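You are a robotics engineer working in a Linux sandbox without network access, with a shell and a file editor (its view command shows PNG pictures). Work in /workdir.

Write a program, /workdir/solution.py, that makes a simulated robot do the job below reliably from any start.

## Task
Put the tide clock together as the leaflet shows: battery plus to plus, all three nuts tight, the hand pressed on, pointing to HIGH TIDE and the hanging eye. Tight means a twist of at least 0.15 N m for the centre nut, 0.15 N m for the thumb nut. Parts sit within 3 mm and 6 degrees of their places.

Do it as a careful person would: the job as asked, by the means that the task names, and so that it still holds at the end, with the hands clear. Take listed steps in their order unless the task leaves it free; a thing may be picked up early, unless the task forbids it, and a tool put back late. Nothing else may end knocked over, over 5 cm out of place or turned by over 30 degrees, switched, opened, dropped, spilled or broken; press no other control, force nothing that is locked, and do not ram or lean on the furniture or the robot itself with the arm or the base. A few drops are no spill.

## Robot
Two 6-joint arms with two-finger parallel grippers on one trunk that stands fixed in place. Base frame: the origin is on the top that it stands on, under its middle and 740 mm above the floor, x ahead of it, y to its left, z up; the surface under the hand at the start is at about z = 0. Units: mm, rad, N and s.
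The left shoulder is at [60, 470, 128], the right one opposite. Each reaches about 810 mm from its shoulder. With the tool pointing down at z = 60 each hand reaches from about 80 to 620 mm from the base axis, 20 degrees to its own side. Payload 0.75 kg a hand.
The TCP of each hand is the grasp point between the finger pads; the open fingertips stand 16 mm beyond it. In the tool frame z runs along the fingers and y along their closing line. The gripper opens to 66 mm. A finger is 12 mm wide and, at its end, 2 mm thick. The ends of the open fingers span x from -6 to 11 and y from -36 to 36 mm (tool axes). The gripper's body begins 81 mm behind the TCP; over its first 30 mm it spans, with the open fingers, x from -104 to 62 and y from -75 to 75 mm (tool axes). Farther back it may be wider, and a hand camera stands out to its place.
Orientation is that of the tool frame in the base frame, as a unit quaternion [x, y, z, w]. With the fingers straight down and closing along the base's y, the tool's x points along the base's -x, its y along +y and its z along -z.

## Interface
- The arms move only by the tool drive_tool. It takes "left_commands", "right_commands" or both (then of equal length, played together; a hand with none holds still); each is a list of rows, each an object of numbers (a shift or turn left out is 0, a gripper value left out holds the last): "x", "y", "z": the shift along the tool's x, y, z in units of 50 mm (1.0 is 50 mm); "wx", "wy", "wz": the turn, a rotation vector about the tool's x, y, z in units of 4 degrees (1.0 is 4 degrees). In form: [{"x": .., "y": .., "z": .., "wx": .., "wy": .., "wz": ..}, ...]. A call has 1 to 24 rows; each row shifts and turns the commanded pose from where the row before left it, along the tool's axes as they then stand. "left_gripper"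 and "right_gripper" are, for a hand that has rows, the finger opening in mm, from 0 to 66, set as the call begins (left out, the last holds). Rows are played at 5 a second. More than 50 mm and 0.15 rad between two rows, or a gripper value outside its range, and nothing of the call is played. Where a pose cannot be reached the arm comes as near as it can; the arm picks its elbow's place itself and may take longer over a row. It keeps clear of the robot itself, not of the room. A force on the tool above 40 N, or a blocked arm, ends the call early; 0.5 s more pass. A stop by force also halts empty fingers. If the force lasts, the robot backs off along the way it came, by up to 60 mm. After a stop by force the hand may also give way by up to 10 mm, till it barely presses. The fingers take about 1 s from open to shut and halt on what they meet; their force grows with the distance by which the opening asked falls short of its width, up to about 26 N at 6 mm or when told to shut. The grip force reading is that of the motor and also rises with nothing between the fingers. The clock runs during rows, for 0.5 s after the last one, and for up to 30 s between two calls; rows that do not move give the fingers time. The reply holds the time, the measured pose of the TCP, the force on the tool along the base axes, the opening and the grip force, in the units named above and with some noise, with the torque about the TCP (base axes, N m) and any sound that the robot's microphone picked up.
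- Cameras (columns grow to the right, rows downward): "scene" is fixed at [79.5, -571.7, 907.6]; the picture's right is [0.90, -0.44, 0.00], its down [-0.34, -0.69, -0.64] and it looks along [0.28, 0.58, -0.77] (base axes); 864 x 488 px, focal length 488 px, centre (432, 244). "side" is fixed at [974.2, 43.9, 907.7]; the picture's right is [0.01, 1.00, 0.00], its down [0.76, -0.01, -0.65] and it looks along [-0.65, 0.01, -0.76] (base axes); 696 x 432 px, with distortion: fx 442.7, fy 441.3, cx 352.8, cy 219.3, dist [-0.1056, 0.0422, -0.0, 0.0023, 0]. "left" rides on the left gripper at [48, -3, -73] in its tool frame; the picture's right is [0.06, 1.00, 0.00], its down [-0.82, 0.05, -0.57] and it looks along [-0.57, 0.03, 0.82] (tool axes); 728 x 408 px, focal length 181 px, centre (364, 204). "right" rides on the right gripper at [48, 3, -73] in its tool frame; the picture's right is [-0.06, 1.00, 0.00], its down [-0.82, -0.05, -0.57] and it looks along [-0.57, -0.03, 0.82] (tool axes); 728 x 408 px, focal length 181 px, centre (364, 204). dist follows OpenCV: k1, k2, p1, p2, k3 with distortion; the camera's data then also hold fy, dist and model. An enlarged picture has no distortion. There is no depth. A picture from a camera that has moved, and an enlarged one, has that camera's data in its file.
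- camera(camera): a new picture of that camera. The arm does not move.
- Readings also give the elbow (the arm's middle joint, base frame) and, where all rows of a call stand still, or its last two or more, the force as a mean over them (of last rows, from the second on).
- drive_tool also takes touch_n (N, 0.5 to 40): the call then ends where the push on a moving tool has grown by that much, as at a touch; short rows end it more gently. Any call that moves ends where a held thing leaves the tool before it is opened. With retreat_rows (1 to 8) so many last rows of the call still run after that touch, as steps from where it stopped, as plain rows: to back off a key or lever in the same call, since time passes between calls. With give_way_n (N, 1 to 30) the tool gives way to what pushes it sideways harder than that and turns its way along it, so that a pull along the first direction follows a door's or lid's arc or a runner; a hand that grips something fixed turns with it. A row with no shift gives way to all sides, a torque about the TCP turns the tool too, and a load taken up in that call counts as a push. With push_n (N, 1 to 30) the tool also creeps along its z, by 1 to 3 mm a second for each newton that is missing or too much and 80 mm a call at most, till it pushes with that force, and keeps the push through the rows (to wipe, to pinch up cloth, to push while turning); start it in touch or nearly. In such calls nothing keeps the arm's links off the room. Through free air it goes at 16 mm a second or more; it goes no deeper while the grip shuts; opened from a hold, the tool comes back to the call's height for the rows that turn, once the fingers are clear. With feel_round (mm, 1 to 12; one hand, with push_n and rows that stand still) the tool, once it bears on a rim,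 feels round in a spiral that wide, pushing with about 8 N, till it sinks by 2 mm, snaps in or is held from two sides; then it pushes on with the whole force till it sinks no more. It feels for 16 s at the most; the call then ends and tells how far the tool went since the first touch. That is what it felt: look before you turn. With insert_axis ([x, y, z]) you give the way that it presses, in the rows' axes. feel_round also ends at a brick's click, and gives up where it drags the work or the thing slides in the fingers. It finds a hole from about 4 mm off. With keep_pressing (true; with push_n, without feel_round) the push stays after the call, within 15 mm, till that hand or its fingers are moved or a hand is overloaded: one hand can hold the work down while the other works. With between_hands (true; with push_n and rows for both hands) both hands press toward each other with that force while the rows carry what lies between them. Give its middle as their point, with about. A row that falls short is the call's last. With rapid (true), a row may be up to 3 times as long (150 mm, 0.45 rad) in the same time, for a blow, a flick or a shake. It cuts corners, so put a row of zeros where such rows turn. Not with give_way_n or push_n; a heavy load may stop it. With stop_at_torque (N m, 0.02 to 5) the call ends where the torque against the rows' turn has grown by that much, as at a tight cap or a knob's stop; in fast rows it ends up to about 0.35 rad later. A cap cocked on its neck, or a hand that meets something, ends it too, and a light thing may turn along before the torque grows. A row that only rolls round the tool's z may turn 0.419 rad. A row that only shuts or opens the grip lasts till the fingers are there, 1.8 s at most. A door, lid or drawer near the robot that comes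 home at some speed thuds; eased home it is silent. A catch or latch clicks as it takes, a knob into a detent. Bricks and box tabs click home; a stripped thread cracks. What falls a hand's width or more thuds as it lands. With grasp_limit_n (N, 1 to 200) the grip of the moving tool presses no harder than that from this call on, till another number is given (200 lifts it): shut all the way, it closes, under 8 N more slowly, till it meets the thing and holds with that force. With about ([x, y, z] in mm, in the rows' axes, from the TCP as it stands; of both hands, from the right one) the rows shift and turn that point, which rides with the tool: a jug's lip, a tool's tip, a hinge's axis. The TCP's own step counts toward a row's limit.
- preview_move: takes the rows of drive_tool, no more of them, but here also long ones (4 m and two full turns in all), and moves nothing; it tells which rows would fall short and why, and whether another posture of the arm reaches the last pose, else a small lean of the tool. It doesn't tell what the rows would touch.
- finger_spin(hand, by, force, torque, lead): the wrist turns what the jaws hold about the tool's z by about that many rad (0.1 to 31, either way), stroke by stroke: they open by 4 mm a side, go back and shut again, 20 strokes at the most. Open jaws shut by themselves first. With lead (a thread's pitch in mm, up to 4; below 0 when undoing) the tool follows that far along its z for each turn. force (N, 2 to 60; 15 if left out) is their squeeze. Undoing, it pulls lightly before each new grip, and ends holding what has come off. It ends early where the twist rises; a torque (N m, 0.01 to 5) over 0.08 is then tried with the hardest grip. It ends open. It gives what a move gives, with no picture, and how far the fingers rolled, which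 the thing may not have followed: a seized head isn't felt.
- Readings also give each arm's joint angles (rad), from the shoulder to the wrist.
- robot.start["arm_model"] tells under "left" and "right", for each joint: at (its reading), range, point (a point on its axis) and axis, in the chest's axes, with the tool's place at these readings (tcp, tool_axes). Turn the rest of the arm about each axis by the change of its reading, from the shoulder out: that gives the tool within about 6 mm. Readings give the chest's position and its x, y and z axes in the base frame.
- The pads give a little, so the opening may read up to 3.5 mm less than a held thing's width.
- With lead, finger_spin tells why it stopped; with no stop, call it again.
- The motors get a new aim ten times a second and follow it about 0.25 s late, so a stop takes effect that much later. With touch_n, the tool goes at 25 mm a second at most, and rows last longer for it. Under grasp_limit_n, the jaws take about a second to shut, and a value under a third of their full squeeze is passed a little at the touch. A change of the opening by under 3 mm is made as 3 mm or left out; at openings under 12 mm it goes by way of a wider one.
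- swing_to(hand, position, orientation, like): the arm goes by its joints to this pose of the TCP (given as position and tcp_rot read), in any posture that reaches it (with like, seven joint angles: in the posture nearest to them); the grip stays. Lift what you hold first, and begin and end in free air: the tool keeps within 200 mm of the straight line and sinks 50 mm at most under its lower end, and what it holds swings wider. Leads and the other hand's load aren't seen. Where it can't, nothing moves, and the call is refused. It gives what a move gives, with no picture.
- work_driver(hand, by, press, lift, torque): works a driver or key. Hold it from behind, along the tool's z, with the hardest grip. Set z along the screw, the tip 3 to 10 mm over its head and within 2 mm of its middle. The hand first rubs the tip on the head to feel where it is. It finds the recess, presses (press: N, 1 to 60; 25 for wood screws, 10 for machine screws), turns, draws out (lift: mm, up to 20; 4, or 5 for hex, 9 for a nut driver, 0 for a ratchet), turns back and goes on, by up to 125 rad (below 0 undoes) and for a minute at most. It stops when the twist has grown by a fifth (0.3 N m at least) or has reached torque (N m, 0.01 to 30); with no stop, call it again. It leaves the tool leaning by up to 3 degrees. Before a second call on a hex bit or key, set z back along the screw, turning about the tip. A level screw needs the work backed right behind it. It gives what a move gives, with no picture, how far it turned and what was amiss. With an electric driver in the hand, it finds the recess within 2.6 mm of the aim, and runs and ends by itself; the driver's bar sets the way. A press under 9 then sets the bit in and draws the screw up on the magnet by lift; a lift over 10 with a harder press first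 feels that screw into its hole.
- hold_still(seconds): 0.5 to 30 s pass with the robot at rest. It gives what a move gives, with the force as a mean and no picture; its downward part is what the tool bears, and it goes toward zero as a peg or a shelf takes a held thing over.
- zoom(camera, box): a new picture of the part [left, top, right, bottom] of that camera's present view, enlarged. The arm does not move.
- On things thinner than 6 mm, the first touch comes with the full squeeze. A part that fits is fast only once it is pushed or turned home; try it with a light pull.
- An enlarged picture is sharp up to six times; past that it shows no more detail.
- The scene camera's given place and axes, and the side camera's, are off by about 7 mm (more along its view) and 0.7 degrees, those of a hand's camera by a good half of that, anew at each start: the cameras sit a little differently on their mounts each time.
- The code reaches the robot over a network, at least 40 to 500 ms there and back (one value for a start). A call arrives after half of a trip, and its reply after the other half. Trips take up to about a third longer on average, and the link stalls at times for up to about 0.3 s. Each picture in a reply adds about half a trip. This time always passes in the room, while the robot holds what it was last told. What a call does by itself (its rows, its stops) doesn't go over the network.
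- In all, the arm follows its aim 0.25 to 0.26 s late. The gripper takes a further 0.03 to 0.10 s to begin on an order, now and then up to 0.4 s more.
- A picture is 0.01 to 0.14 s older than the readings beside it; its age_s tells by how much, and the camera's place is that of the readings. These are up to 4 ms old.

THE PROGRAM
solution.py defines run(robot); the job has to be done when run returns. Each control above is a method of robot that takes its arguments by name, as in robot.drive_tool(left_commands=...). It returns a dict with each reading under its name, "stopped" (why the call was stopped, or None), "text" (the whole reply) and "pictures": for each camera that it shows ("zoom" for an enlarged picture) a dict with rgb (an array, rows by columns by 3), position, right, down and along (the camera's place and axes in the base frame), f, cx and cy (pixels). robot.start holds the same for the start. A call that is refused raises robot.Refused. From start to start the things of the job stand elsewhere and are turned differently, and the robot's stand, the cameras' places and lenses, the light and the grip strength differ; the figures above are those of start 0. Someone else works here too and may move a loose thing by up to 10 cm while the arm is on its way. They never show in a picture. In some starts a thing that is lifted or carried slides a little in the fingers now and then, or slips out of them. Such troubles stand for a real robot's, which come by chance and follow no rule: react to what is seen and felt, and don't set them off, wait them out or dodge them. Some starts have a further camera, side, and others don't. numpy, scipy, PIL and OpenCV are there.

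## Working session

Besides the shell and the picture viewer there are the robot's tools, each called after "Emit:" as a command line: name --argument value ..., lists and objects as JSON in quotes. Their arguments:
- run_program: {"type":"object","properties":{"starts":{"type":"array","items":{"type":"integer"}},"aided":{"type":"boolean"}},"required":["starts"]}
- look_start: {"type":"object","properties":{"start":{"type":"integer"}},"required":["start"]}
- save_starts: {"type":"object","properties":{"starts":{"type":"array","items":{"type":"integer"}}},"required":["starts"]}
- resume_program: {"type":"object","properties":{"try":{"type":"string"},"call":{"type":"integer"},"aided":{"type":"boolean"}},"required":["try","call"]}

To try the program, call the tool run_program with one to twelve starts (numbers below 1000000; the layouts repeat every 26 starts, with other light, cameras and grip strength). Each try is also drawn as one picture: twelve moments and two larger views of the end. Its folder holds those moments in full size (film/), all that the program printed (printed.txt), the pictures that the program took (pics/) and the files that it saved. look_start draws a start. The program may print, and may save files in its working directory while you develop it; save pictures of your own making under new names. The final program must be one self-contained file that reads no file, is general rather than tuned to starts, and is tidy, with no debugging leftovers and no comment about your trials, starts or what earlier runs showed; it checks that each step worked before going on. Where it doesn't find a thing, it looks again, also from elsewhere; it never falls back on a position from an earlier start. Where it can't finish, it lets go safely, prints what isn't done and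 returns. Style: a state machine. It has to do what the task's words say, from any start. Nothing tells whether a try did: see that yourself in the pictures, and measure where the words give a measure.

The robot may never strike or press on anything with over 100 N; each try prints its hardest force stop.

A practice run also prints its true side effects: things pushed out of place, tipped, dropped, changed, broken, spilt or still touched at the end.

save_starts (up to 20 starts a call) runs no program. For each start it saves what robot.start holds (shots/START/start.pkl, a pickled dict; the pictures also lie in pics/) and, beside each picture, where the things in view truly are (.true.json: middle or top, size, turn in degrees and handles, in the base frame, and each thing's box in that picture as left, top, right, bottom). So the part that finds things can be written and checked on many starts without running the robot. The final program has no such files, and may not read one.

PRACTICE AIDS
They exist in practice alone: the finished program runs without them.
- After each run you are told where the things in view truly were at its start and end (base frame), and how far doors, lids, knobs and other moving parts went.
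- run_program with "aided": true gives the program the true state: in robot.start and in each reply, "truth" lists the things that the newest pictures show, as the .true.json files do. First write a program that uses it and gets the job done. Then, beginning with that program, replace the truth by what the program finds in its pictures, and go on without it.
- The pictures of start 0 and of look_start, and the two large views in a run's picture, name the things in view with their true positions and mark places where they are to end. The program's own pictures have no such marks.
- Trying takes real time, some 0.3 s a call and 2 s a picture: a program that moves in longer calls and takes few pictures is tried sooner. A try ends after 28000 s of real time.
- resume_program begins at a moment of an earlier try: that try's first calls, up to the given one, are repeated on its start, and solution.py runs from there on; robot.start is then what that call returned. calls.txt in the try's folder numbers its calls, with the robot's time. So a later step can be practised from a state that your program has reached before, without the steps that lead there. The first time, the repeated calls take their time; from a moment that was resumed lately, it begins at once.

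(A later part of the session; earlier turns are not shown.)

View /workdir/tmp/a.png

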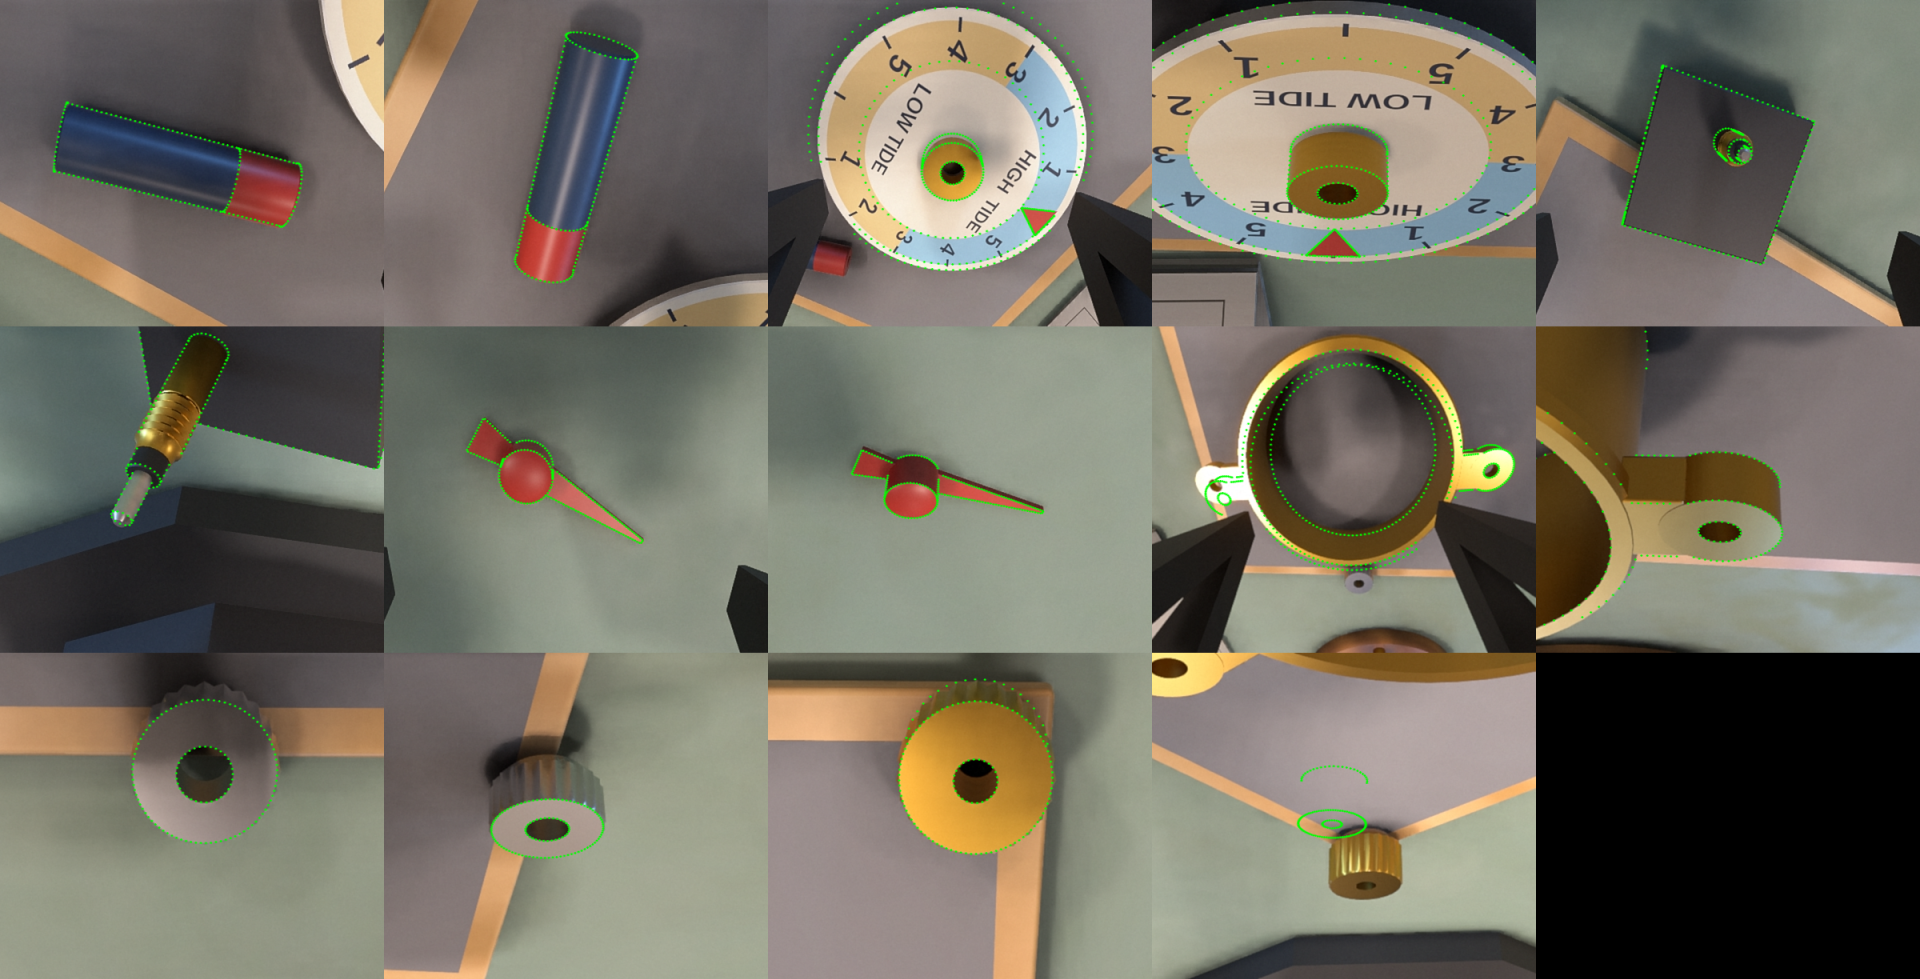

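```bash
cd /workdir && ls && cat src/a_geometry.py
```

```text
dev
pics
runs
shots
solution.py
src
start0
tmp
import cv2
import numpy as np
from scipy.optimize import least_squares
from scipy.spatial.transform import Rotation

# ---------------------------------------------------------------- geometry

X, Y, Z = np.eye(3)
DEG = np.pi / 180
norm = np.linalg.norm


def unit(v):
    return v / norm(v, axis=-1, keepdims=True)


def wrap(angle, period=2 * np.pi):
    return (angle + period / 2) % period - period / 2


def turn(rotvec):
    return cv2.Rodrigues(np.array(rotvec, float))[0]


def rotvec(R):
    return Rotation.from_matrix(R[:3, :3]).as_rotvec()


def pose(R=np.eye(3), p=(0, 0, 0)):
    T = np.eye(4)
    T[:3, :3], T[:3, 3] = R[:3, :3], p
    return T


def shift(x=0, y=0, z=0):
    return pose(p=(x, y, z))


def spin(axis, angle):
    return pose(turn(axis * angle))


def inv(T):
    return pose(T[:3, :3].T, -T[:3, 3] @ T[:3, :3])


def apply(T, points):
    return np.asarray(points, float) @ T[:3, :3].T + T[:3, 3]


def nudge(T, step):
    """T shifted by step[:3] and turned by step[3:], in its own axes."""
    return T @ pose(turn(step[3:]), step[:3])


def between(A, B):
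    """The step that nudges A into B."""
    D = inv(A) @ B
    return np.r_[D[:3, 3], rotvec(D)]


def yaw_of(T):
    return np.arctan2(T[1, 0] - T[0, 1], T[0, 0] + T[1, 1])


def tilt_of(T):
    return np.arccos(np.clip(T[2, 2], -1, 1))


def upright(p, yaw=0.0):
    return pose(turn(Z * yaw), p)


# -------------------------------------------------------------- kinematics

SHOULDER = {"left": np.array([60.0, 470, 128]), "right": np.array([60.0, -470, 128])}
JOINT_SIGNS = {"left": np.array([-1, 1, 1, -1, 1, -1]), "right": np.ones(6)}
UPPER_ARM, FOREARM, HAND_LENGTH = np.array([59.55, 0, 300]), 300.0, 199.7
JOINT_AXES = (Z, Y, Y, Z, Y, Z)
LINKS = (0 * Z, UPPER_ARM, FOREARM * Z, 0 * Z, 0 * Z, HAND_LENGTH * Z)
JOINT_LOW = np.array([-3.0, -1.75, 0.12, -3.0, -1.78, -3.0])
JOINT_HIGH = np.array([3.0, 1.18, 3.0, 3.0, 2.15, 3.0])
DOWN = spin(Y, np.pi)


def link_frames(side, q):
    """The frame at the far end of each link; the last one is the tool's."""
    T, frames = pose(p=SHOULDER[side]), []
    for axis, link, angle in zip(JOINT_AXES, LINKS, q):
        R = turn(axis * angle)
        T = T @ pose(R, R @ link)
        frames.append(T)
    return frames


def forward(side, q):
    return link_frames(side, q)[-1]


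def inverse(side, T):
    """Elbow-up joint angles for a tool pose, or None if it is too far away."""
    wrist = T[:3, 3] - HAND_LENGTH * T[:3, 2] - SHOULDER[side]
    upper, reach = norm(UPPER_ARM), norm(wrist)
    cosine = (reach ** 2 - upper ** 2 - FOREARM ** 2) / (2 * upper * FOREARM)
    if abs(cosine) >= 1:
        return None
    bend, crank = np.arccos(cosine), np.arctan2(UPPER_ARM[0], UPPER_ARM[2])
    waist = np.arctan2(wrist[1], wrist[0])
    shoulder = (np.arctan2(norm(wrist[:2]), wrist[2]) - crank
                - np.arctan2(FOREARM * np.sin(bend), upper + FOREARM * cosine))
    elbow = bend + crank
    W = (turn(Z * waist) @ turn(Y * (shoulder + elbow))).T @ T[:3, :3]
    return np.array([waist, shoulder, elbow, np.arctan2(W[1, 2], W[0, 2]),
                     np.arccos(np.clip(W[2, 2], -1, 1)), np.arctan2(W[2, 1], -W[2, 0])])


def within_limits(q):
    return q is not None and bool(np.all(q > JOINT_LOW) and np.all(q < JOINT_HIGH))
```

```bash
cd /workdir && cat src/b_vision.py && cat dev/explib.py
```

```text
# ------------------------------------------------------ fitting shapes to pictures

class Solid:
    """A convex body that hides edges: half spaces, a round wall, a bore."""

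    def __init__(self, planes, centre=(0, 0), radius=None, bore=None):
        self.planes = np.array(planes, float)
        self.centre, self.radius, self.bore = np.array(centre, float), radius, bore

    def _chord(self, start, way, radius):
        p, d = start[:, :2] - self.centre, way[:, :2]
        a, b = (d * d).sum(1) + 1e-12, (p * d).sum(1)
        root = np.sqrt(np.maximum(b * b - a * ((p * p).sum(1) - radius ** 2), 0))
        return (-b - root) / a, (-b + root) / a

    def hides(self, points, eye, skin=0.08):
        way = eye - points
        room = self.planes[:, 3] - skin - points @ self.planes[:, :3].T
        rate = way @ self.planes[:, :3].T
        t = room / np.where(np.abs(rate) < 1e-9, 1e-9, rate)
        enter = np.where(rate <= -1e-9, t, 0).max(1).clip(0)
        leave = np.where(rate > -1e-9, t, 1).min(1).clip(max=1)
        if self.radius:
            a, b = self._chord(points, way, self.radius - skin)
            enter, leave = np.maximum(enter, a), np.minimum(leave, b)
        hidden = leave > enter
        if self.bore:
            a, b = self._chord(points, way, self.bore + skin)
            hidden &= (enter < a) | (leave > b)
        return hidden


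class Shape:
    """The edges of a part as sample points with tangents, and its solids."""

    def __init__(self, spacing):
        self.spacing, self.solids = spacing, []
        self.points, self.tangents = np.zeros((0, 3)), np.zeros((0, 3))
        self.flanks = np.zeros((0, 4))

    def _steps(self, length):
        n = max(2, int(length / self.spacing))
        return (np.arange(n) + 0.5) / n

    def _add(self, points, tangents):
        self.points = np.r_[self.points, points]
        self.tangents = np.r_[self.tangents, tangents]

    def line(self, a, b):
        a, b = np.array(a, float), np.array(b, float)
        t = self._steps(norm(b - a))
        self._add(a + np.outer(t, b - a), np.tile(unit(b - a), (len(t), 1)))

    def outline(self, corners, z):
        for a, b in zip(corners, corners[1:]):
            self.line((*a, z), (*b, z))

    def rectangle(self, x0, x1, y0, y1, z):
        self.outline([(x0, y0), (x1, y0), (x1, y1), (x0, y1), (x0, y0)], z)

    def circle(self, radius, z, centre=(0, 0), arc=(0, 2 * np.pi)):
        a = arc[0] + (arc[1] - arc[0]) * self._steps(radius * (arc[1] - arc[0]))
        c, s = np.cos(a), np.sin(a)
        self._add(np.c_[centre[0] + radius * c, centre[1] + radius * s, 0 * a + z],
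                  np.c_[-s, c, 0 * a])

    def flank(self, radius, z0, z1, centre=(0, 0)):
        """The two outlines of an upright cylinder, which follow the viewer."""
        z = z0 + (z1 - z0) * self._steps(z1 - z0)
        for r in (radius, -radius):
            self.flanks = np.r_[self.flanks, np.c_[np.tile(centre, (len(z), 1)), z, 0 * z + r]]

    def cylinder(self, radius, z0, z1, centre=(0, 0), bore=None):
        self.solids.append(Solid([(0, 0, 1, z1), (0, 0, -1, -z0)], centre, radius, bore))

    def box(self, x0, x1, y0, y1, z0, z1):
        self.solids.append(Solid(np.c_[np.r_[np.eye(3), -np.eye(3)], [x1, y1, z1, -x0, -y0, -z0]]))

    def hides(self, points, eye, skin=0.08):
        hidden = np.zeros(len(points), bool)
        for solid in self.solids:
            hidden |= solid.hides(points, eye, skin)
        return hidden

    def seen_from(self, eye):
        axis, r = self.flanks[:, :3], self.flanks[:, 3:]
        way = (eye - axis) * [1, 1, 0]
        sine = np.clip(r / (norm(way, axis=1, keepdims=True) + 1e-9), -1, 1)
        way = unit(way + 1e-9 * X)
        rims = axis + r * (way * sine + np.cross(Z, way) * np.sqrt(1 - sine ** 2))
        rims = rims[np.abs(sine[:, 0]) < 0.8]
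        points = np.r_[self.points, rims]
        tangents = np.r_[self.tangents, np.tile(Z, (len(rims), 1))]
        shown = ~self.hides(points, eye)
        return points[shown], tangents[shown]


class View:
    """A picture, the pose of its camera, and the things that stand in its way."""

    def __init__(self, picture):
        self.rgb = np.ascontiguousarray(picture["rgb"], np.uint8)
        axes = np.array([picture[k] for k in ("right", "down", "along")], float).T
        self.T = pose(Rotation.from_matrix(axes).as_matrix(), picture["position"])
        self.f = float(picture["f"])
        self.centre = np.array([picture["cx"], picture["cy"]], float) - 0.5
        self.size = np.array(self.rgb.shape[1::-1])
        self.smooth = cv2.GaussianBlur(self.rgb.astype(np.float32), (0, 0), 0.8)
        self.screens = []

    def project(self, points):
        c = apply(inv(self.T), points)
        return self.f * c[..., :2] / np.maximum(c[..., 2:], 1e-3) + self.centre

    def ray(self, pixels):
        d = (np.asarray(pixels, float) - self.centre) / self.f
        return unit(d @ self.T[:3, :2].T + self.T[:3, 2])

    def on_level(self, pixels, z):
        d = self.ray(pixels)
        return self.T[:3, 3] + d * (z - self.T[2, 3]) / np.minimum(d[..., 2:], -1e-3)

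    def shows(self, points, screens=(), border=3):
        uv = self.project(points)
        shown = np.all((uv > border) & (uv < self.size - 1 - border), axis=1)
        for shape, T, margin in (*self.screens, *screens):
            local = inv(T)
            shown &= ~shape.hides(apply(local, points), apply(local, self.T[:3, 3]), -margin)
        return shown

    def sample(self, pixels):
        grid = np.asarray(pixels, np.float32)
        flat = cv2.remap(self.smooth, grid.reshape(len(grid), -1, 2), None, cv2.INTER_LINEAR,
                         borderMode=cv2.BORDER_REPLICATE)
        return flat.reshape(*grid.shape[:-1], 3)

    def edge_strength(self, pixels, normals, reach):
        """Contrast across the model's edge, at each pixel step along its normals."""
        along = normals[:, ::-1] * [1, -1]
        steps = np.arange(-reach - 2, reach + 3)[None, :, None, None]
        lanes = np.array([-1.5, 0, 1.5])[None, None, :, None]
        strip = self.sample(pixels[:, None, None] + steps * normals[:, None, None]
                            + lanes * along[:, None, None])
        mean = strip.mean(2)
        across = norm(mean[:, 2:] - mean[:, :-2], axis=2) / 2
        askew = norm(strip[:, 1:-1, 2] - strip[:, 1:-1, 0], axis=2) / 3
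        return across, askew


class Fit:
    """A fitted pose, how firmly the picture holds it, and the share of edges found."""

    def __init__(self, T, information=np.zeros((6, 6)), share=0.0, count=0):
        self.T, self.information, self.share, self.count = T, information, share, count


def spread(mm, degrees):
    """Information matrix of a pose known to so many mm and degrees, in its own axes."""
    return np.diag(np.r_[np.ones(3) * mm, np.ones(3) * degrees * DEG] ** -2.0)


def match_edges(view, shape, T, screens, reach_mm):
    """For each visible model point, the picture's three best edges across it."""
    points, tangents = shape.seen_from(apply(inv(T), view.T[:3, 3]))
    shown = view.shows(apply(T, points), screens)
    points, tangents = points[shown], tangents[shown]
    if len(points) < 8:
        return None
    uv = view.project(apply(T, points))
    normals = unit(view.project(apply(T, points + 0.01 * tangents)) - uv + 1e-12)[:, ::-1] * [1, -1]
    scale = view.f / np.median(apply(inv(view.T) @ T, points)[:, 2])
    reach = int(np.clip(reach_mm * scale, 3, 60))
    strength, askew = view.edge_strength(uv, normals, reach)
    before, here, after = strength[:, :-2], strength[:, 1:-1], strength[:, 2:]
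    peak = (here >= before) & (here > after) & (here > 1.2) & (askew[:, 1:-1] < 0.5 * here + 0.3)
    offsets = np.arange(-reach, reach + 1) + (before - after) / (2 * (before - 2 * here + after) - 1e-6)
    order = np.argsort(-here * peak, axis=1)[:, :3]
    power = np.take_along_axis(here * peak, order, 1)
    offsets = np.where(power > 0, np.take_along_axis(offsets, order, 1), 0)
    weights = np.sqrt(power / (power[:, :1] + 1e-6)) * power / (power + 3)
    return points, normals, (uv * normals).sum(1)[:, None] + offsets, weights, scale


def pixel_rates(view, T, points, normals):
    """How far each edge point moves across itself for a nudge of the part."""
    local = inv(view.T) @ T
    c = apply(local, points)
    g = np.c_[normals, -(normals * c[:, :2]).sum(1) / c[:, 2]] * view.f / c[:, 2:] @ local[:3, :3]
    return np.c_[g, np.cross(points, g)]


def fit(views, shape, guess, prior, reach=3.0, screens=(), expected=None):
    """Pull a shape onto the edges in the views, narrowing the search from `reach` mm."""
    T, expected = guess, guess if expected is None else expected
    for stage in np.geomspace(reach, 0.3, 2 + int(1.6 * np.log2(reach / 0.3))):
        matches = [(v, *m) for v in views if (m := match_edges(v, shape, T, screens, stage))]
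        if not matches:
            return Fit(guess)
        for _ in range(4):
            rates, misses, trust, found = [], [], [], []
            for view, points, normals, places, weights, scale in matches:
                gaps = places - (view.project(apply(T, points)) * normals).sum(1)[:, None]
                width = max(0.4 * stage * scale, 0.7)
                votes = weights / (1 + (gaps / width) ** 2) ** 2
                best = np.arange(len(gaps)), votes.argmax(1)
                rates.append(pixel_rates(view, T, points, normals))
                misses.append(gaps[best])
                trust.append(votes[best] / (2 * width) ** 2)
                found.append((weights[best] > 0.15) & (np.abs(gaps[best]) < 1.5 * width))
            J, r, w, found = (np.concatenate(a) for a in (rates, misses, trust, found))
            information = J.T @ (J * w[:, None])
            T = nudge(T, np.linalg.solve(information + prior, J.T @ (w * r) + prior @ between(T, expected)))
    return Fit(T, information, found.mean(), int(found.sum()))
import pickle, time
np.set_printoptions(precision=2,suppress=True,linewidth=200)
def down(p,yaw=0,pitch=0,roll=0): return upright(p,yaw*DEG)@DOWN@spin(Y,pitch*DEG)@spin(X,roll*DEG)
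class XX:
    def __init__(s,robot):
        s.r=robot;s.last=robot.start;s.log=[]
        s.cmd={h:s.read(h) for h in('left','right')}
    def read(s,h,r=None):
        r=r or s.last
        return pose(Rotation.from_quat(r[h+'_tcp_rot']).as_matrix(),r[h+'_position'])
    def call(s,name,**k):
        r=getattr(s.r,name)(**k)
        if 'left_position' in r: s.last=r
        s.log.append((name,k,r,{h:s.cmd[h].copy() for h in s.cmd}))
        return r
    def play(s,h,Ts,wait=0,grip=None,**k):
        rows=[];A=s.cmd[h]
        for T in Ts:
            d=between(A,T);A=T
            rows.append(dict(zip(('x','y','z','wx','wy','wz'),map(float,np.r_[d[:3]/50,d[3:]/DEG/4]))))
        rows+=[{'x':0.}]*wait
        if grip is not None: k[h+'_gripper']=grip
        s.cmd[h]=A.copy()
        for i in range(0,len(rows),24):
            r=s.call('drive_tool',**{h+'_commands':rows[i:i+24]},**k)
            if r['stopped']: print('STOP',r['stopped']);break
        return r
    def go(s,h,T,step=35,ang=0.13,**k):
        a,b=inverse(h,s.cmd[h]),inverse(h,T)
        if not within_limits(b): print('unreachable',T[:3,3],b);return None
        n=1
        while True:
            Ts=[forward(h,a+(b-a)*i/n) for i in range(n+1)]
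            D=np.array([between(A,B) for A,B in zip(Ts,Ts[1:])])
            m=max(norm(D[:,:3],axis=1).max()/step,norm(D[:,3:],axis=1).max()/ang)
            if m<=1:break
            n=max(n+1,int(n*m))
        return s.play(h,Ts[1:],**k)
    def show(s,h,tag=''):
        M=s.read(h);C=s.cmd[h];r=s.last
        print(tag,'t',r['t'],'pos',M[:3,3],'err',M[:3,3]-C[:3,3],(1000*(inverse(h,M)-inverse(h,C))).round(1),'F',r[h+'_wrist_force'],'w',r[h+'_grip_width'],r[h+'_grasp_force'])
    def save(s,name='log.pkl'):
        pickle.dump((s.r.start,s.log),open(name,'wb'))
CAM={'left':pose(np.array([[0.06,1,0],[-0.82,0.05,-0.57],[-0.57,0.03,0.82]]).T,[48,-3,-73]),'right':pose(np.array([[-0.06,1,0],[-0.82,-0.05,-0.57],[-0.57,-0.03,0.82]]).T,[48,3,-73])}
def zoomat(x,h,p,rad):
    C=x.read(h)@CAM[h];v=C[:3,:3].T@(np.array(p)-C[:3,3])
    u=364+180.8*v[0]/v[2];w=204+180.8*v[1]/v[2];r=max(34,180.8*rad/v[2])
    box=[max(0,u-r),max(0,w-r),min(728,u+r),min(408,w+r)]
    try: return x.call('zoom',camera=h,box=[int(b) for b in box])
    except x.r.Refused as e: print(e)
```

```bash
cd /workdir && cat dev/ld.py dev/viz.py dev/m_back.py dev/m_parts.py dev/c3.py; ls dev tmp runs
```

```text
import sys,pickle,glob
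sys.path.insert(0,'/workdir/dev')
for f in sorted(glob.glob('/workdir/src/*.py')): exec(compile(open(f).read(),f,'exec'))
np.set_printoptions(precision=2,suppress=True,linewidth=200)
from mont import montage
exec(open('/workdir/dev/viz.py').read())
def overlay(view,items,screens=(),scale=2,crop=None):
    im=cv2.resize(view.rgb[...,::-1],None,fx=scale,fy=scale,interpolation=cv2.INTER_CUBIC)
    cols=[(0,255,0),(255,0,255),(255,255,0),(0,0,255)]
    for k,(shape,T) in enumerate(items):
        P,_=shape.seen_from(apply(inv(T),view.T[:3,3]));P=apply(T,P)
        for u in view.project(P[view.shows(P,screens)]):
            u=((u+.5)*scale-.5)
            cv2.circle(im,(int(u[0]*16),int(u[1]*16)),12,cols[k%4],-1,cv2.LINE_AA,4)
    if crop: im=im[crop[1]*scale:crop[3]*scale,crop[0]*scale:crop[2]*scale]
    return im
def load_views(run):
    st,log=pickle.load(open(f'/workdir/runs/{run}/log.pkl','rb'))
    last=st;out=[]
    for n,k,r,c in log:
        if 'left_position' in r: last=r
        for p in r.get('pictures',{}).values():
            v=View(p);v.side=k['camera'];v.last=last;v.truth=r.get('truth');v.kind=n;v.cmd=c
            if v.side in SHOULDER:
                v.tcp=pose(Rotation.from_quat(last[v.side+'_tcp_rot']).as_matrix(),last[v.side+'_position'])
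                v.q=np.array(last[v.side+'_joint angles'])[[0,1,3,4,5,6]]*JOINT_SIGNS[v.side]
            out.append(v)
    return out
def file_view(path):
    import json
    p=json.load(open(path.replace('.png','.json')));p['rgb']=cv2.imread(path)[...,::-1]
    return View(p)
def fit_dims(make,dims,free,items,rounds=(1.5,1,.7,.5,.3,.3),verbose=True):
    """items: list of [views,T,screens]; refines dims and the poses together"""
    dims=dict(dims)
    for reach in rounds:
      for it in range(2):
        sh=make(dims);n=len(free)
        alt=[]
        for k in free:
            for e in (1e-4,-1e-4):
                a=make({**dims,k:dims[k]+e})
                if a.points.shape==sh.points.shape and a.flanks.shape==sh.flanks.shape: break
            else: raise Exception(k)
            alt.append((a,e))
        N=n+6*len(items);H=np.eye(N)*1e-2;g=np.zeros(N);sq=[]
        for j,item in enumerate(items):
            views,T,screens=item[:3]
            for v in views:
                m=match_edges(v,sh,T,screens,reach)
                if not m: continue
                P,nr,places,wt,scale=m
                eye=apply(inv(T),v.T[:3,3])
                def allp(s):
                    so=s.solids;s.solids=[];p=s.seen_from(eye)[0];s.solids=so;return p
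                A=allp(sh)
                from scipy.spatial import cKDTree
                idx=cKDTree(A).query(P)[1]
                gaps=places-(v.project(apply(T,P))*nr).sum(1)[:,None];width=max(.4*reach*scale,.7)
                votes=wt/(1+(gaps/width)**2)**2;b=np.arange(len(P)),votes.argmax(1)
                Jp=pixel_rates(v,T,P,nr);J=np.zeros((len(P),N));J[:,n+6*j:n+6*j+6]=Jp
                for i,(a,e) in enumerate(alt):
                    B=allp(a)
                    if B.shape==A.shape: J[:,i]=((B[idx]-P)/e*Jp[:,:3]).sum(1)
                w=votes[b]/width**2;H+=J.T@(J*w[:,None]);g+=J.T@(w*gaps[b]);sq.append((np.abs(gaps[b])<1.5*width)&(wt[b]>.15))
        d=np.linalg.solve(H,g)
        for i,k in enumerate(free): dims[k]+=d[i]
        for j,item in enumerate(items): item[1]=nudge(item[1],d[n+6*j:n+6*j+6])
    sd=np.sqrt(np.diag(np.linalg.inv(H)))
    if verbose: print('share',np.concatenate(sq).mean().round(2),' '.join(f'{k}={dims[k]:.2f}({sd[i]:.2f})' for i,k in enumerate(free)))
    return dims
exec(open('/workdir/dev/ld.py').read())
def rough_fingers(w):
    s=Shape(1)
    for sg in (1,-1):
        s.solids.append(Solid([(0,0,1,16),(0,-sg,0,-w/2),(0,sg*.88,.47,.88*(w/2+1.5)+.47*16),(.95,0,.31,.95*4+.31*16),(-.95,0,.31,.95*4+.31*16)]))
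    return s
D=dict(fx=8,R=80,H=17.7,fo=25.5,fi=22.5,fh=22.7,py=68.5,pr=6,ph=47.5,sr=2.9,top=70,tr=1.9,bx=-28.5,bw=6.4,bl=25.5,bh=21,cy0=15,cy1=21,cw=10.5,ch=28.7,el=28.5,eh=30.2,ex=88.5,er=10.5,ez=6,px=-36.5,ply=-35,pl=4,pw=.9)
def mk(d):
    g=type('o',(),d);s=Shape(1.5)
    s.spacing=3;s.circle(g.R,g.H);s.cylinder(g.R,0,g.H);s.spacing=1.5
    s.rectangle(g.fx-g.fo,g.fx+g.fo,-g.fo,g.fo,g.fh);s.rectangle(g.fx-g.fi,g.fx+g.fi,-g.fi,g.fi,g.fh)
    s.rectangle(g.fx-g.fo,g.fx+g.fo,-g.fo,g.fo,g.H);s.rectangle(g.fx-g.fi,g.fx+g.fi,-g.fi,g.fi,g.H)
    for a,b in ((-g.fo,-g.fi),(g.fi,g.fo)):
        s.box(g.fx+a,g.fx+b,-g.fo,g.fo,g.H-1,g.fh);s.box(g.fx-g.fo,g.fx+g.fo,a,b,g.H-1,g.fh)
    s.box(g.bx-g.bw,g.bx+g.bw,-g.bl,g.bl,0,g.bh)
    for sg in (1,-1):
        c=(0,sg*g.py)
        s.flank(g.pr,g.H,g.ph,c);s.circle(g.pr,g.ph,c);s.circle(g.pr,g.H,c);s.cylinder(g.pr,0,g.ph,c)
        s.flank(g.sr,g.ph,g.top-2,c);s.cylinder(g.sr,0,g.top-1.5,c);s.circle(g.tr,g.top,c)
        for z in (g.H,g.bh): s.line((g.bx+sg*g.bw,-14,z),(g.bx+sg*g.bw,14,z))
        y0,y1=sorted((sg*g.cy0,sg*g.cy1))
        for sx in (1,-1):
            x0,x1=sorted((g.bx+sx*7.2,g.bx+sx*g.cw));s.box(x0,x1,y0,y1,0,g.ch)
            for y in (y0,y1): s.line((x0,y,g.ch),(x1,y,g.ch))
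        for z in (g.H,g.ch): s.line((g.bx-g.cw,y0,z),(g.bx-g.cw,y1,z))
        y0,y1=sorted((sg*g.bl,sg*g.el));s.box(g.bx-g.bw,g.bx+g.bw,y0,y1,0,g.eh)
        for z in (g.H,g.eh): s.line((g.bx-g.bw,sg*g.el,z),(g.bx+g.bw,sg*g.el,z))
        s.line((g.bx-g.bw,sg*g.bl,g.bh),(g.bx+g.bw,sg*g.bl,g.bh))
    s.circle(g.er,g.ez,(g.ex,0),(-2,2))
    return s
def search(v,sh,T,scr,R=8,step=8):
    best=None
    for dx in np.arange(-R,R+1,step):
        for dy in np.arange(-R,R+1,step):
            f=fit([v],sh,shift(dx,dy)@T,spread(15,4),6,scr)
            if best is None or f.count>best.count: best=f
    return best
if __name__=='__main__':
    V=load_views('004_start0')[10:18]+load_views('006_start0')[1:5]+load_views('006_start26')[1:5]
    for i in (6,10): V.append(file_view(f'/workdir/runs/002_start0/pics/{i:03d}_zoom.png'))
    T0=upright([336,101.7,0],2*DEG);sh=mk(D);items=[]
    import time;t=time.time()
    for v in V:
        scr=[(rough_fingers(66),v.tcp,5)] if hasattr(v,'tcp') else []
        f=search(v,sh,T0,scr);items.append([[v],f.T,scr]);print(round(f.share,2),between(T0,f.T)*[1,1,1,57.3,57.3,57.3])
    print(time.time()-t)
    D=fit_dims(mk,D,[k for k in D if k not in('R','top','px','ply','pl','pw')],items,rounds=(3,2,2,1.5,1,.7,.5,.3))
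    pickle.dump(D,open('/workdir/tmp/back.pkl','wb'))
    montage([overlay(items[i][0][0],[(mk(D),items[i][1])],items[i][2],1) for i in (0,8,9,11)],'/workdir/tmp/a.png',2,1)
exec(open('/workdir/dev/m_back.py').read().split("D=dict")[0])
def O(d): return type('o',(),d)
def battery(d):
    g=O(d);s=Shape(1.0)
    s.flank(g.r,-g.l+.5,g.l-.5);s.cylinder(g.r,-g.l,g.l)
    s.circle(g.re,-g.l);s.circle(g.re,g.l);s.circle(g.r,g.band)
    return s
def movement(d):
    g=O(d);s=Shape(1.5);a=g.a
    s.rectangle(g.o-a,g.o+a,-a,a,g.h);s.rectangle(g.o-a,g.o+a,-a,a,0);s.box(g.o-a,g.o+a,-a,a,0,g.h)
    for x in(-a,a):
        for y in(-a,a): s.line((g.o+x,y,0),(g.o+x,y,g.h))
    s.spacing=.8
    s.flank(g.r1,g.h,g.h1);s.cylinder(g.r1,0,g.h1);s.circle(g.r1,g.h)
    s.flank(g.r2,g.h1+1.5,g.h2);s.cylinder(g.r2,0,g.h2);s.circle(g.r2,g.h2)
    s.flank(g.r3,g.h2,g.h3-1);s.cylinder(g.r3,0,g.h3-1);s.circle(g.r3,g.h3-1)
    return s
def dial(d):
    g=O(d);s=Shape(3)
    for r in(g.R,g.r1,g.r2): s.circle(r,g.t)
    s.cylinder(g.R,0,g.t);s.spacing=1
    s.circle(g.rh,g.h);s.circle(g.rh,g.t);s.circle(g.rb,g.h);s.flank(g.rh,g.t,g.h);s.cylinder(g.rh,0,g.h)
    s.spacing=.7
    s.outline([(g.t1,g.tw),(g.t0,0),(g.t1,-g.tw),(g.t1,g.tw)],g.t)
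    return s
def nut(d):
    g=O(d);s=Shape(.8)
    s.circle(g.R,g.h);s.circle(g.rb,g.h);s.flank(g.Rk,0,g.h);s.cylinder(g.R,0,g.h,bore=g.rb)
    s.spacing=1.5;s.circle(g.Rb,0)
    return s
def hand(d):
    g=O(d);s=Shape(.8)
    s.circle(g.R,g.h);s.flank(g.R,g.t,g.h);s.cylinder(g.R,0,g.h)
    s.circle(g.R,0,arc=(.6,2.6));s.circle(g.R,0,arc=(-2.6,-.6))
    for sg in(1,-1):
        s.line((7,sg*g.w0,g.t),(g.L,sg*g.w1,g.t));s.line((-7,sg*g.w2,g.t),(-g.B,sg*g.w3,g.t))
    s.line((-g.B,-g.w3,g.t),(-g.B,g.w3,g.t));s.line((g.L,-g.w1,g.t),(g.L,g.w1,g.t))
    return s
def rim(d):
    g=O(d);s=Shape(3)
    s.circle(g.ri,g.h);s.circle(g.ri,g.z0);s.circle(g.ro,g.z0);s.cylinder(g.ro,g.z0,g.h,bore=g.ri);s.cylinder(g.rl,g.hl-1,g.hl,bore=g.ri)
    for sg in(1,-1):
        s.spacing=3;a=sg*np.pi/2
        s.circle(g.rl,g.hl,arc=(a+.2,a+np.pi-.2));c=(0,sg*g.e);s.spacing=1
        s.circle(g.re,g.he,c,(a-2.1,a+2.1));s.circle(g.re,g.hb,c,(a-2.1,a+2.1));s.circle(g.rb,g.he,c);s.cylinder(g.re,g.hb,g.he,c,g.rb)
        s.box(-g.w,g.w,*sorted((sg*52,sg*64)),g.hb,g.he)
        for x in(-g.w,g.w):
            for z in(g.hb,g.he): s.line((x,sg*55,z),(x,sg*62,z))
    return s
def fingers(d,w):
    g=O(d);s=Shape(.7)
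    for sg in(1,-1):
        y=sg*(w/2+g.y0)
        s.line((g.xp,y,16),(g.xm,y,16));s.line((g.xp,y,16),(g.xp,y+sg*g.t,16))
        s.line((g.xm,y,16),(g.xm-g.sm*25,y+sg*g.si*25,-9))
        s.line((g.xp,y+sg*g.t,16),(g.xp+g.sp*25,y+sg*(g.t+g.so*25),-9))
    return s
DIMS=dict(battery=dict(r=7,re=7,l=24.5,band=12.5),movement=dict(a=22,o=9,h=18,r1=4,h1=37,r2=2.75,h2=42,r3=1.5,h3=50),
 dial=dict(R=49,r1=46,r2=31,t=2,rh=10,h=11,rb=4.3,t0=34,t1=45,tw=5.5),cnut=dict(R=11,Rk=11.3,Rb=11,h=11,rb=4.3),tnut=dict(R=11.5,Rk=11.8,Rb=11.5,h=13,rb=3.3),
 hand=dict(R=7,h=10,t=1.2,w0=3.4,w1=.5,w2=3.2,w3=4.5,L=40,B=16),rim=dict(ri=50,ro=53.5,rl=54.5,h=38,hl=37,z0=0,e=69,re=10,he=38,hb=30,rb=3.4,w=8))
def multi(v,sh,T,scr,n=30,s=(5,5,3,.04,.04,.06)):
    rng=np.random.default_rng(0)
    return max([fit([v],sh,nudge(T,rng.normal(size=6)*s),spread(8,6),5,scr) for _ in range(n)],key=lambda f:f.count)
if __name__=='__main__':
    V=load_views('004_start0');W=load_views('006_start0');fv=lambda i:file_view(f'/workdir/runs/005_start0/pics/{i:03d}_zoom.png')
    jobs=dict(battery=(battery,V[20:22],upright([348,264,15],18*DEG)@spin(Y,np.pi/2),['r']),
      dial=(dial,V[22:24]+[W[0]],upright([385,340,20]),['R','t']),
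      movement=(movement,V[24:26]+[fv(9),fv(10)],shift(254,509,30)@spin(X,-14*DEG)@spin(Z,-76*DEG)@shift(-9,0,-25),['a','h1']),
      hand=(hand,V[26:28]+[fv(4)],upright([515,487,0],1*DEG),['R']),
      rim=(rim,V[28:30]+[fv(36),fv(46),W[6]],upright([360,-149,8],-90*DEG),['e','h']),
      cnut=(nut,V[30:32]+[W[5]],upright([357,-56,8]),['R','h']),tnut=(nut,V[34:36]+[fv(41)],upright([198,-306,8]),['R','h']))
    ims=[]
    for name in sys.argv[1:]:
        mk,views,T,fixed=jobs[name];d=DIMS[name];items=[]
        for v in views:
            scr=[(rough_fingers(66),v.tcp,4)] if hasattr(v,'tcp') else []
            f=multi(v,mk(d),T,scr);items.append([[v],f.T,scr])
        print(name,end=' ');d=fit_dims(mk,d,[k for k in d if k not in fixed],items,rounds=(2,1.5,1,.7,.5,.3))
        ims+=[overlay(it[0][0],[(mk(d),it[1])],it[2],1,(124,0,604,408)) for it in (items[0],items[-1])]
    montage(ims,'/workdir/tmp/a.png',5,.8)
exec(open('/workdir/dev/m_back.py').read().split("if __name__")[0])
D=pickle.load(open('/workdir/tmp/back.pkl','rb'));sh=mk(D)
exec(open('/workdir/dev/c2.py').read().split("if __name__")[0].split('\n',1)[1])
for s in map(int,sys.argv[1:]):
    run=f'007_start{s}';V=load_views(run)
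    t=[t for v in V for t in v.truth if t['name']=='tide clock back'][0]
    T0=upright([*t['centre'][:2],0],(t['yaw']+90)*DEG)@shift(-8.5)
    for h in SHOULDER:
        res=[];E=np.eye(4)
        for v in [v for v in V if v.side==h][3:]:
            scr=[(rough_fingers(66),v.tcp,4)]
            f=search(v,sh,E@T0,scr,6,6)
            if f.share<.8: f=search(v,sh,T0,scr,24,8)
            f=max([fit([v],sh,nudge(f.T,np.random.randn(6)*[1.5,1.5,1.5,.02,.02,.01]),spread(50,20),3,scr) for _ in range(4)],key=lambda f:f.count)
            if f.share>.75 and f.count>200: res.append((v.T,v.tcp,inv(v.T)@f.T,f.information));E=f.T@inv(T0)
        print('   raw err',np.mean([between(T0,r[0]@r[2]) for r in res],0)*[1,1,1,57.3,57.3,57.3])
        calib(run,h,res,T0)
        pickle.dump((res,T0),open(f'/workdir/tmp/cal_{s}_{h}.pkl','wb'))
dev:
c1.py
c2.py
c3.py
e1.py
e2.py
e3.py
e4.py
explib.py
kin0.py
ld.py
m_back.py
m_parts.py
mont.py
showtruth.py
viz.py

runs:
002_start0
003_start0
004_start0
005_start0
006_start0
006_start26
007_start1
007_start2
007_start3
007_start4

tmp:
a.png
b.png
back.pkl
c.png
cal_1_left.pkl
cal_1_right.pkl
cal_2_left.pkl
cal_2_right.pkl
cal_3_left.pkl
cal_3_right.pkl
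cal_4_left.pkl
cal_4_right.pkl
calib.pkl
o1
o2
```

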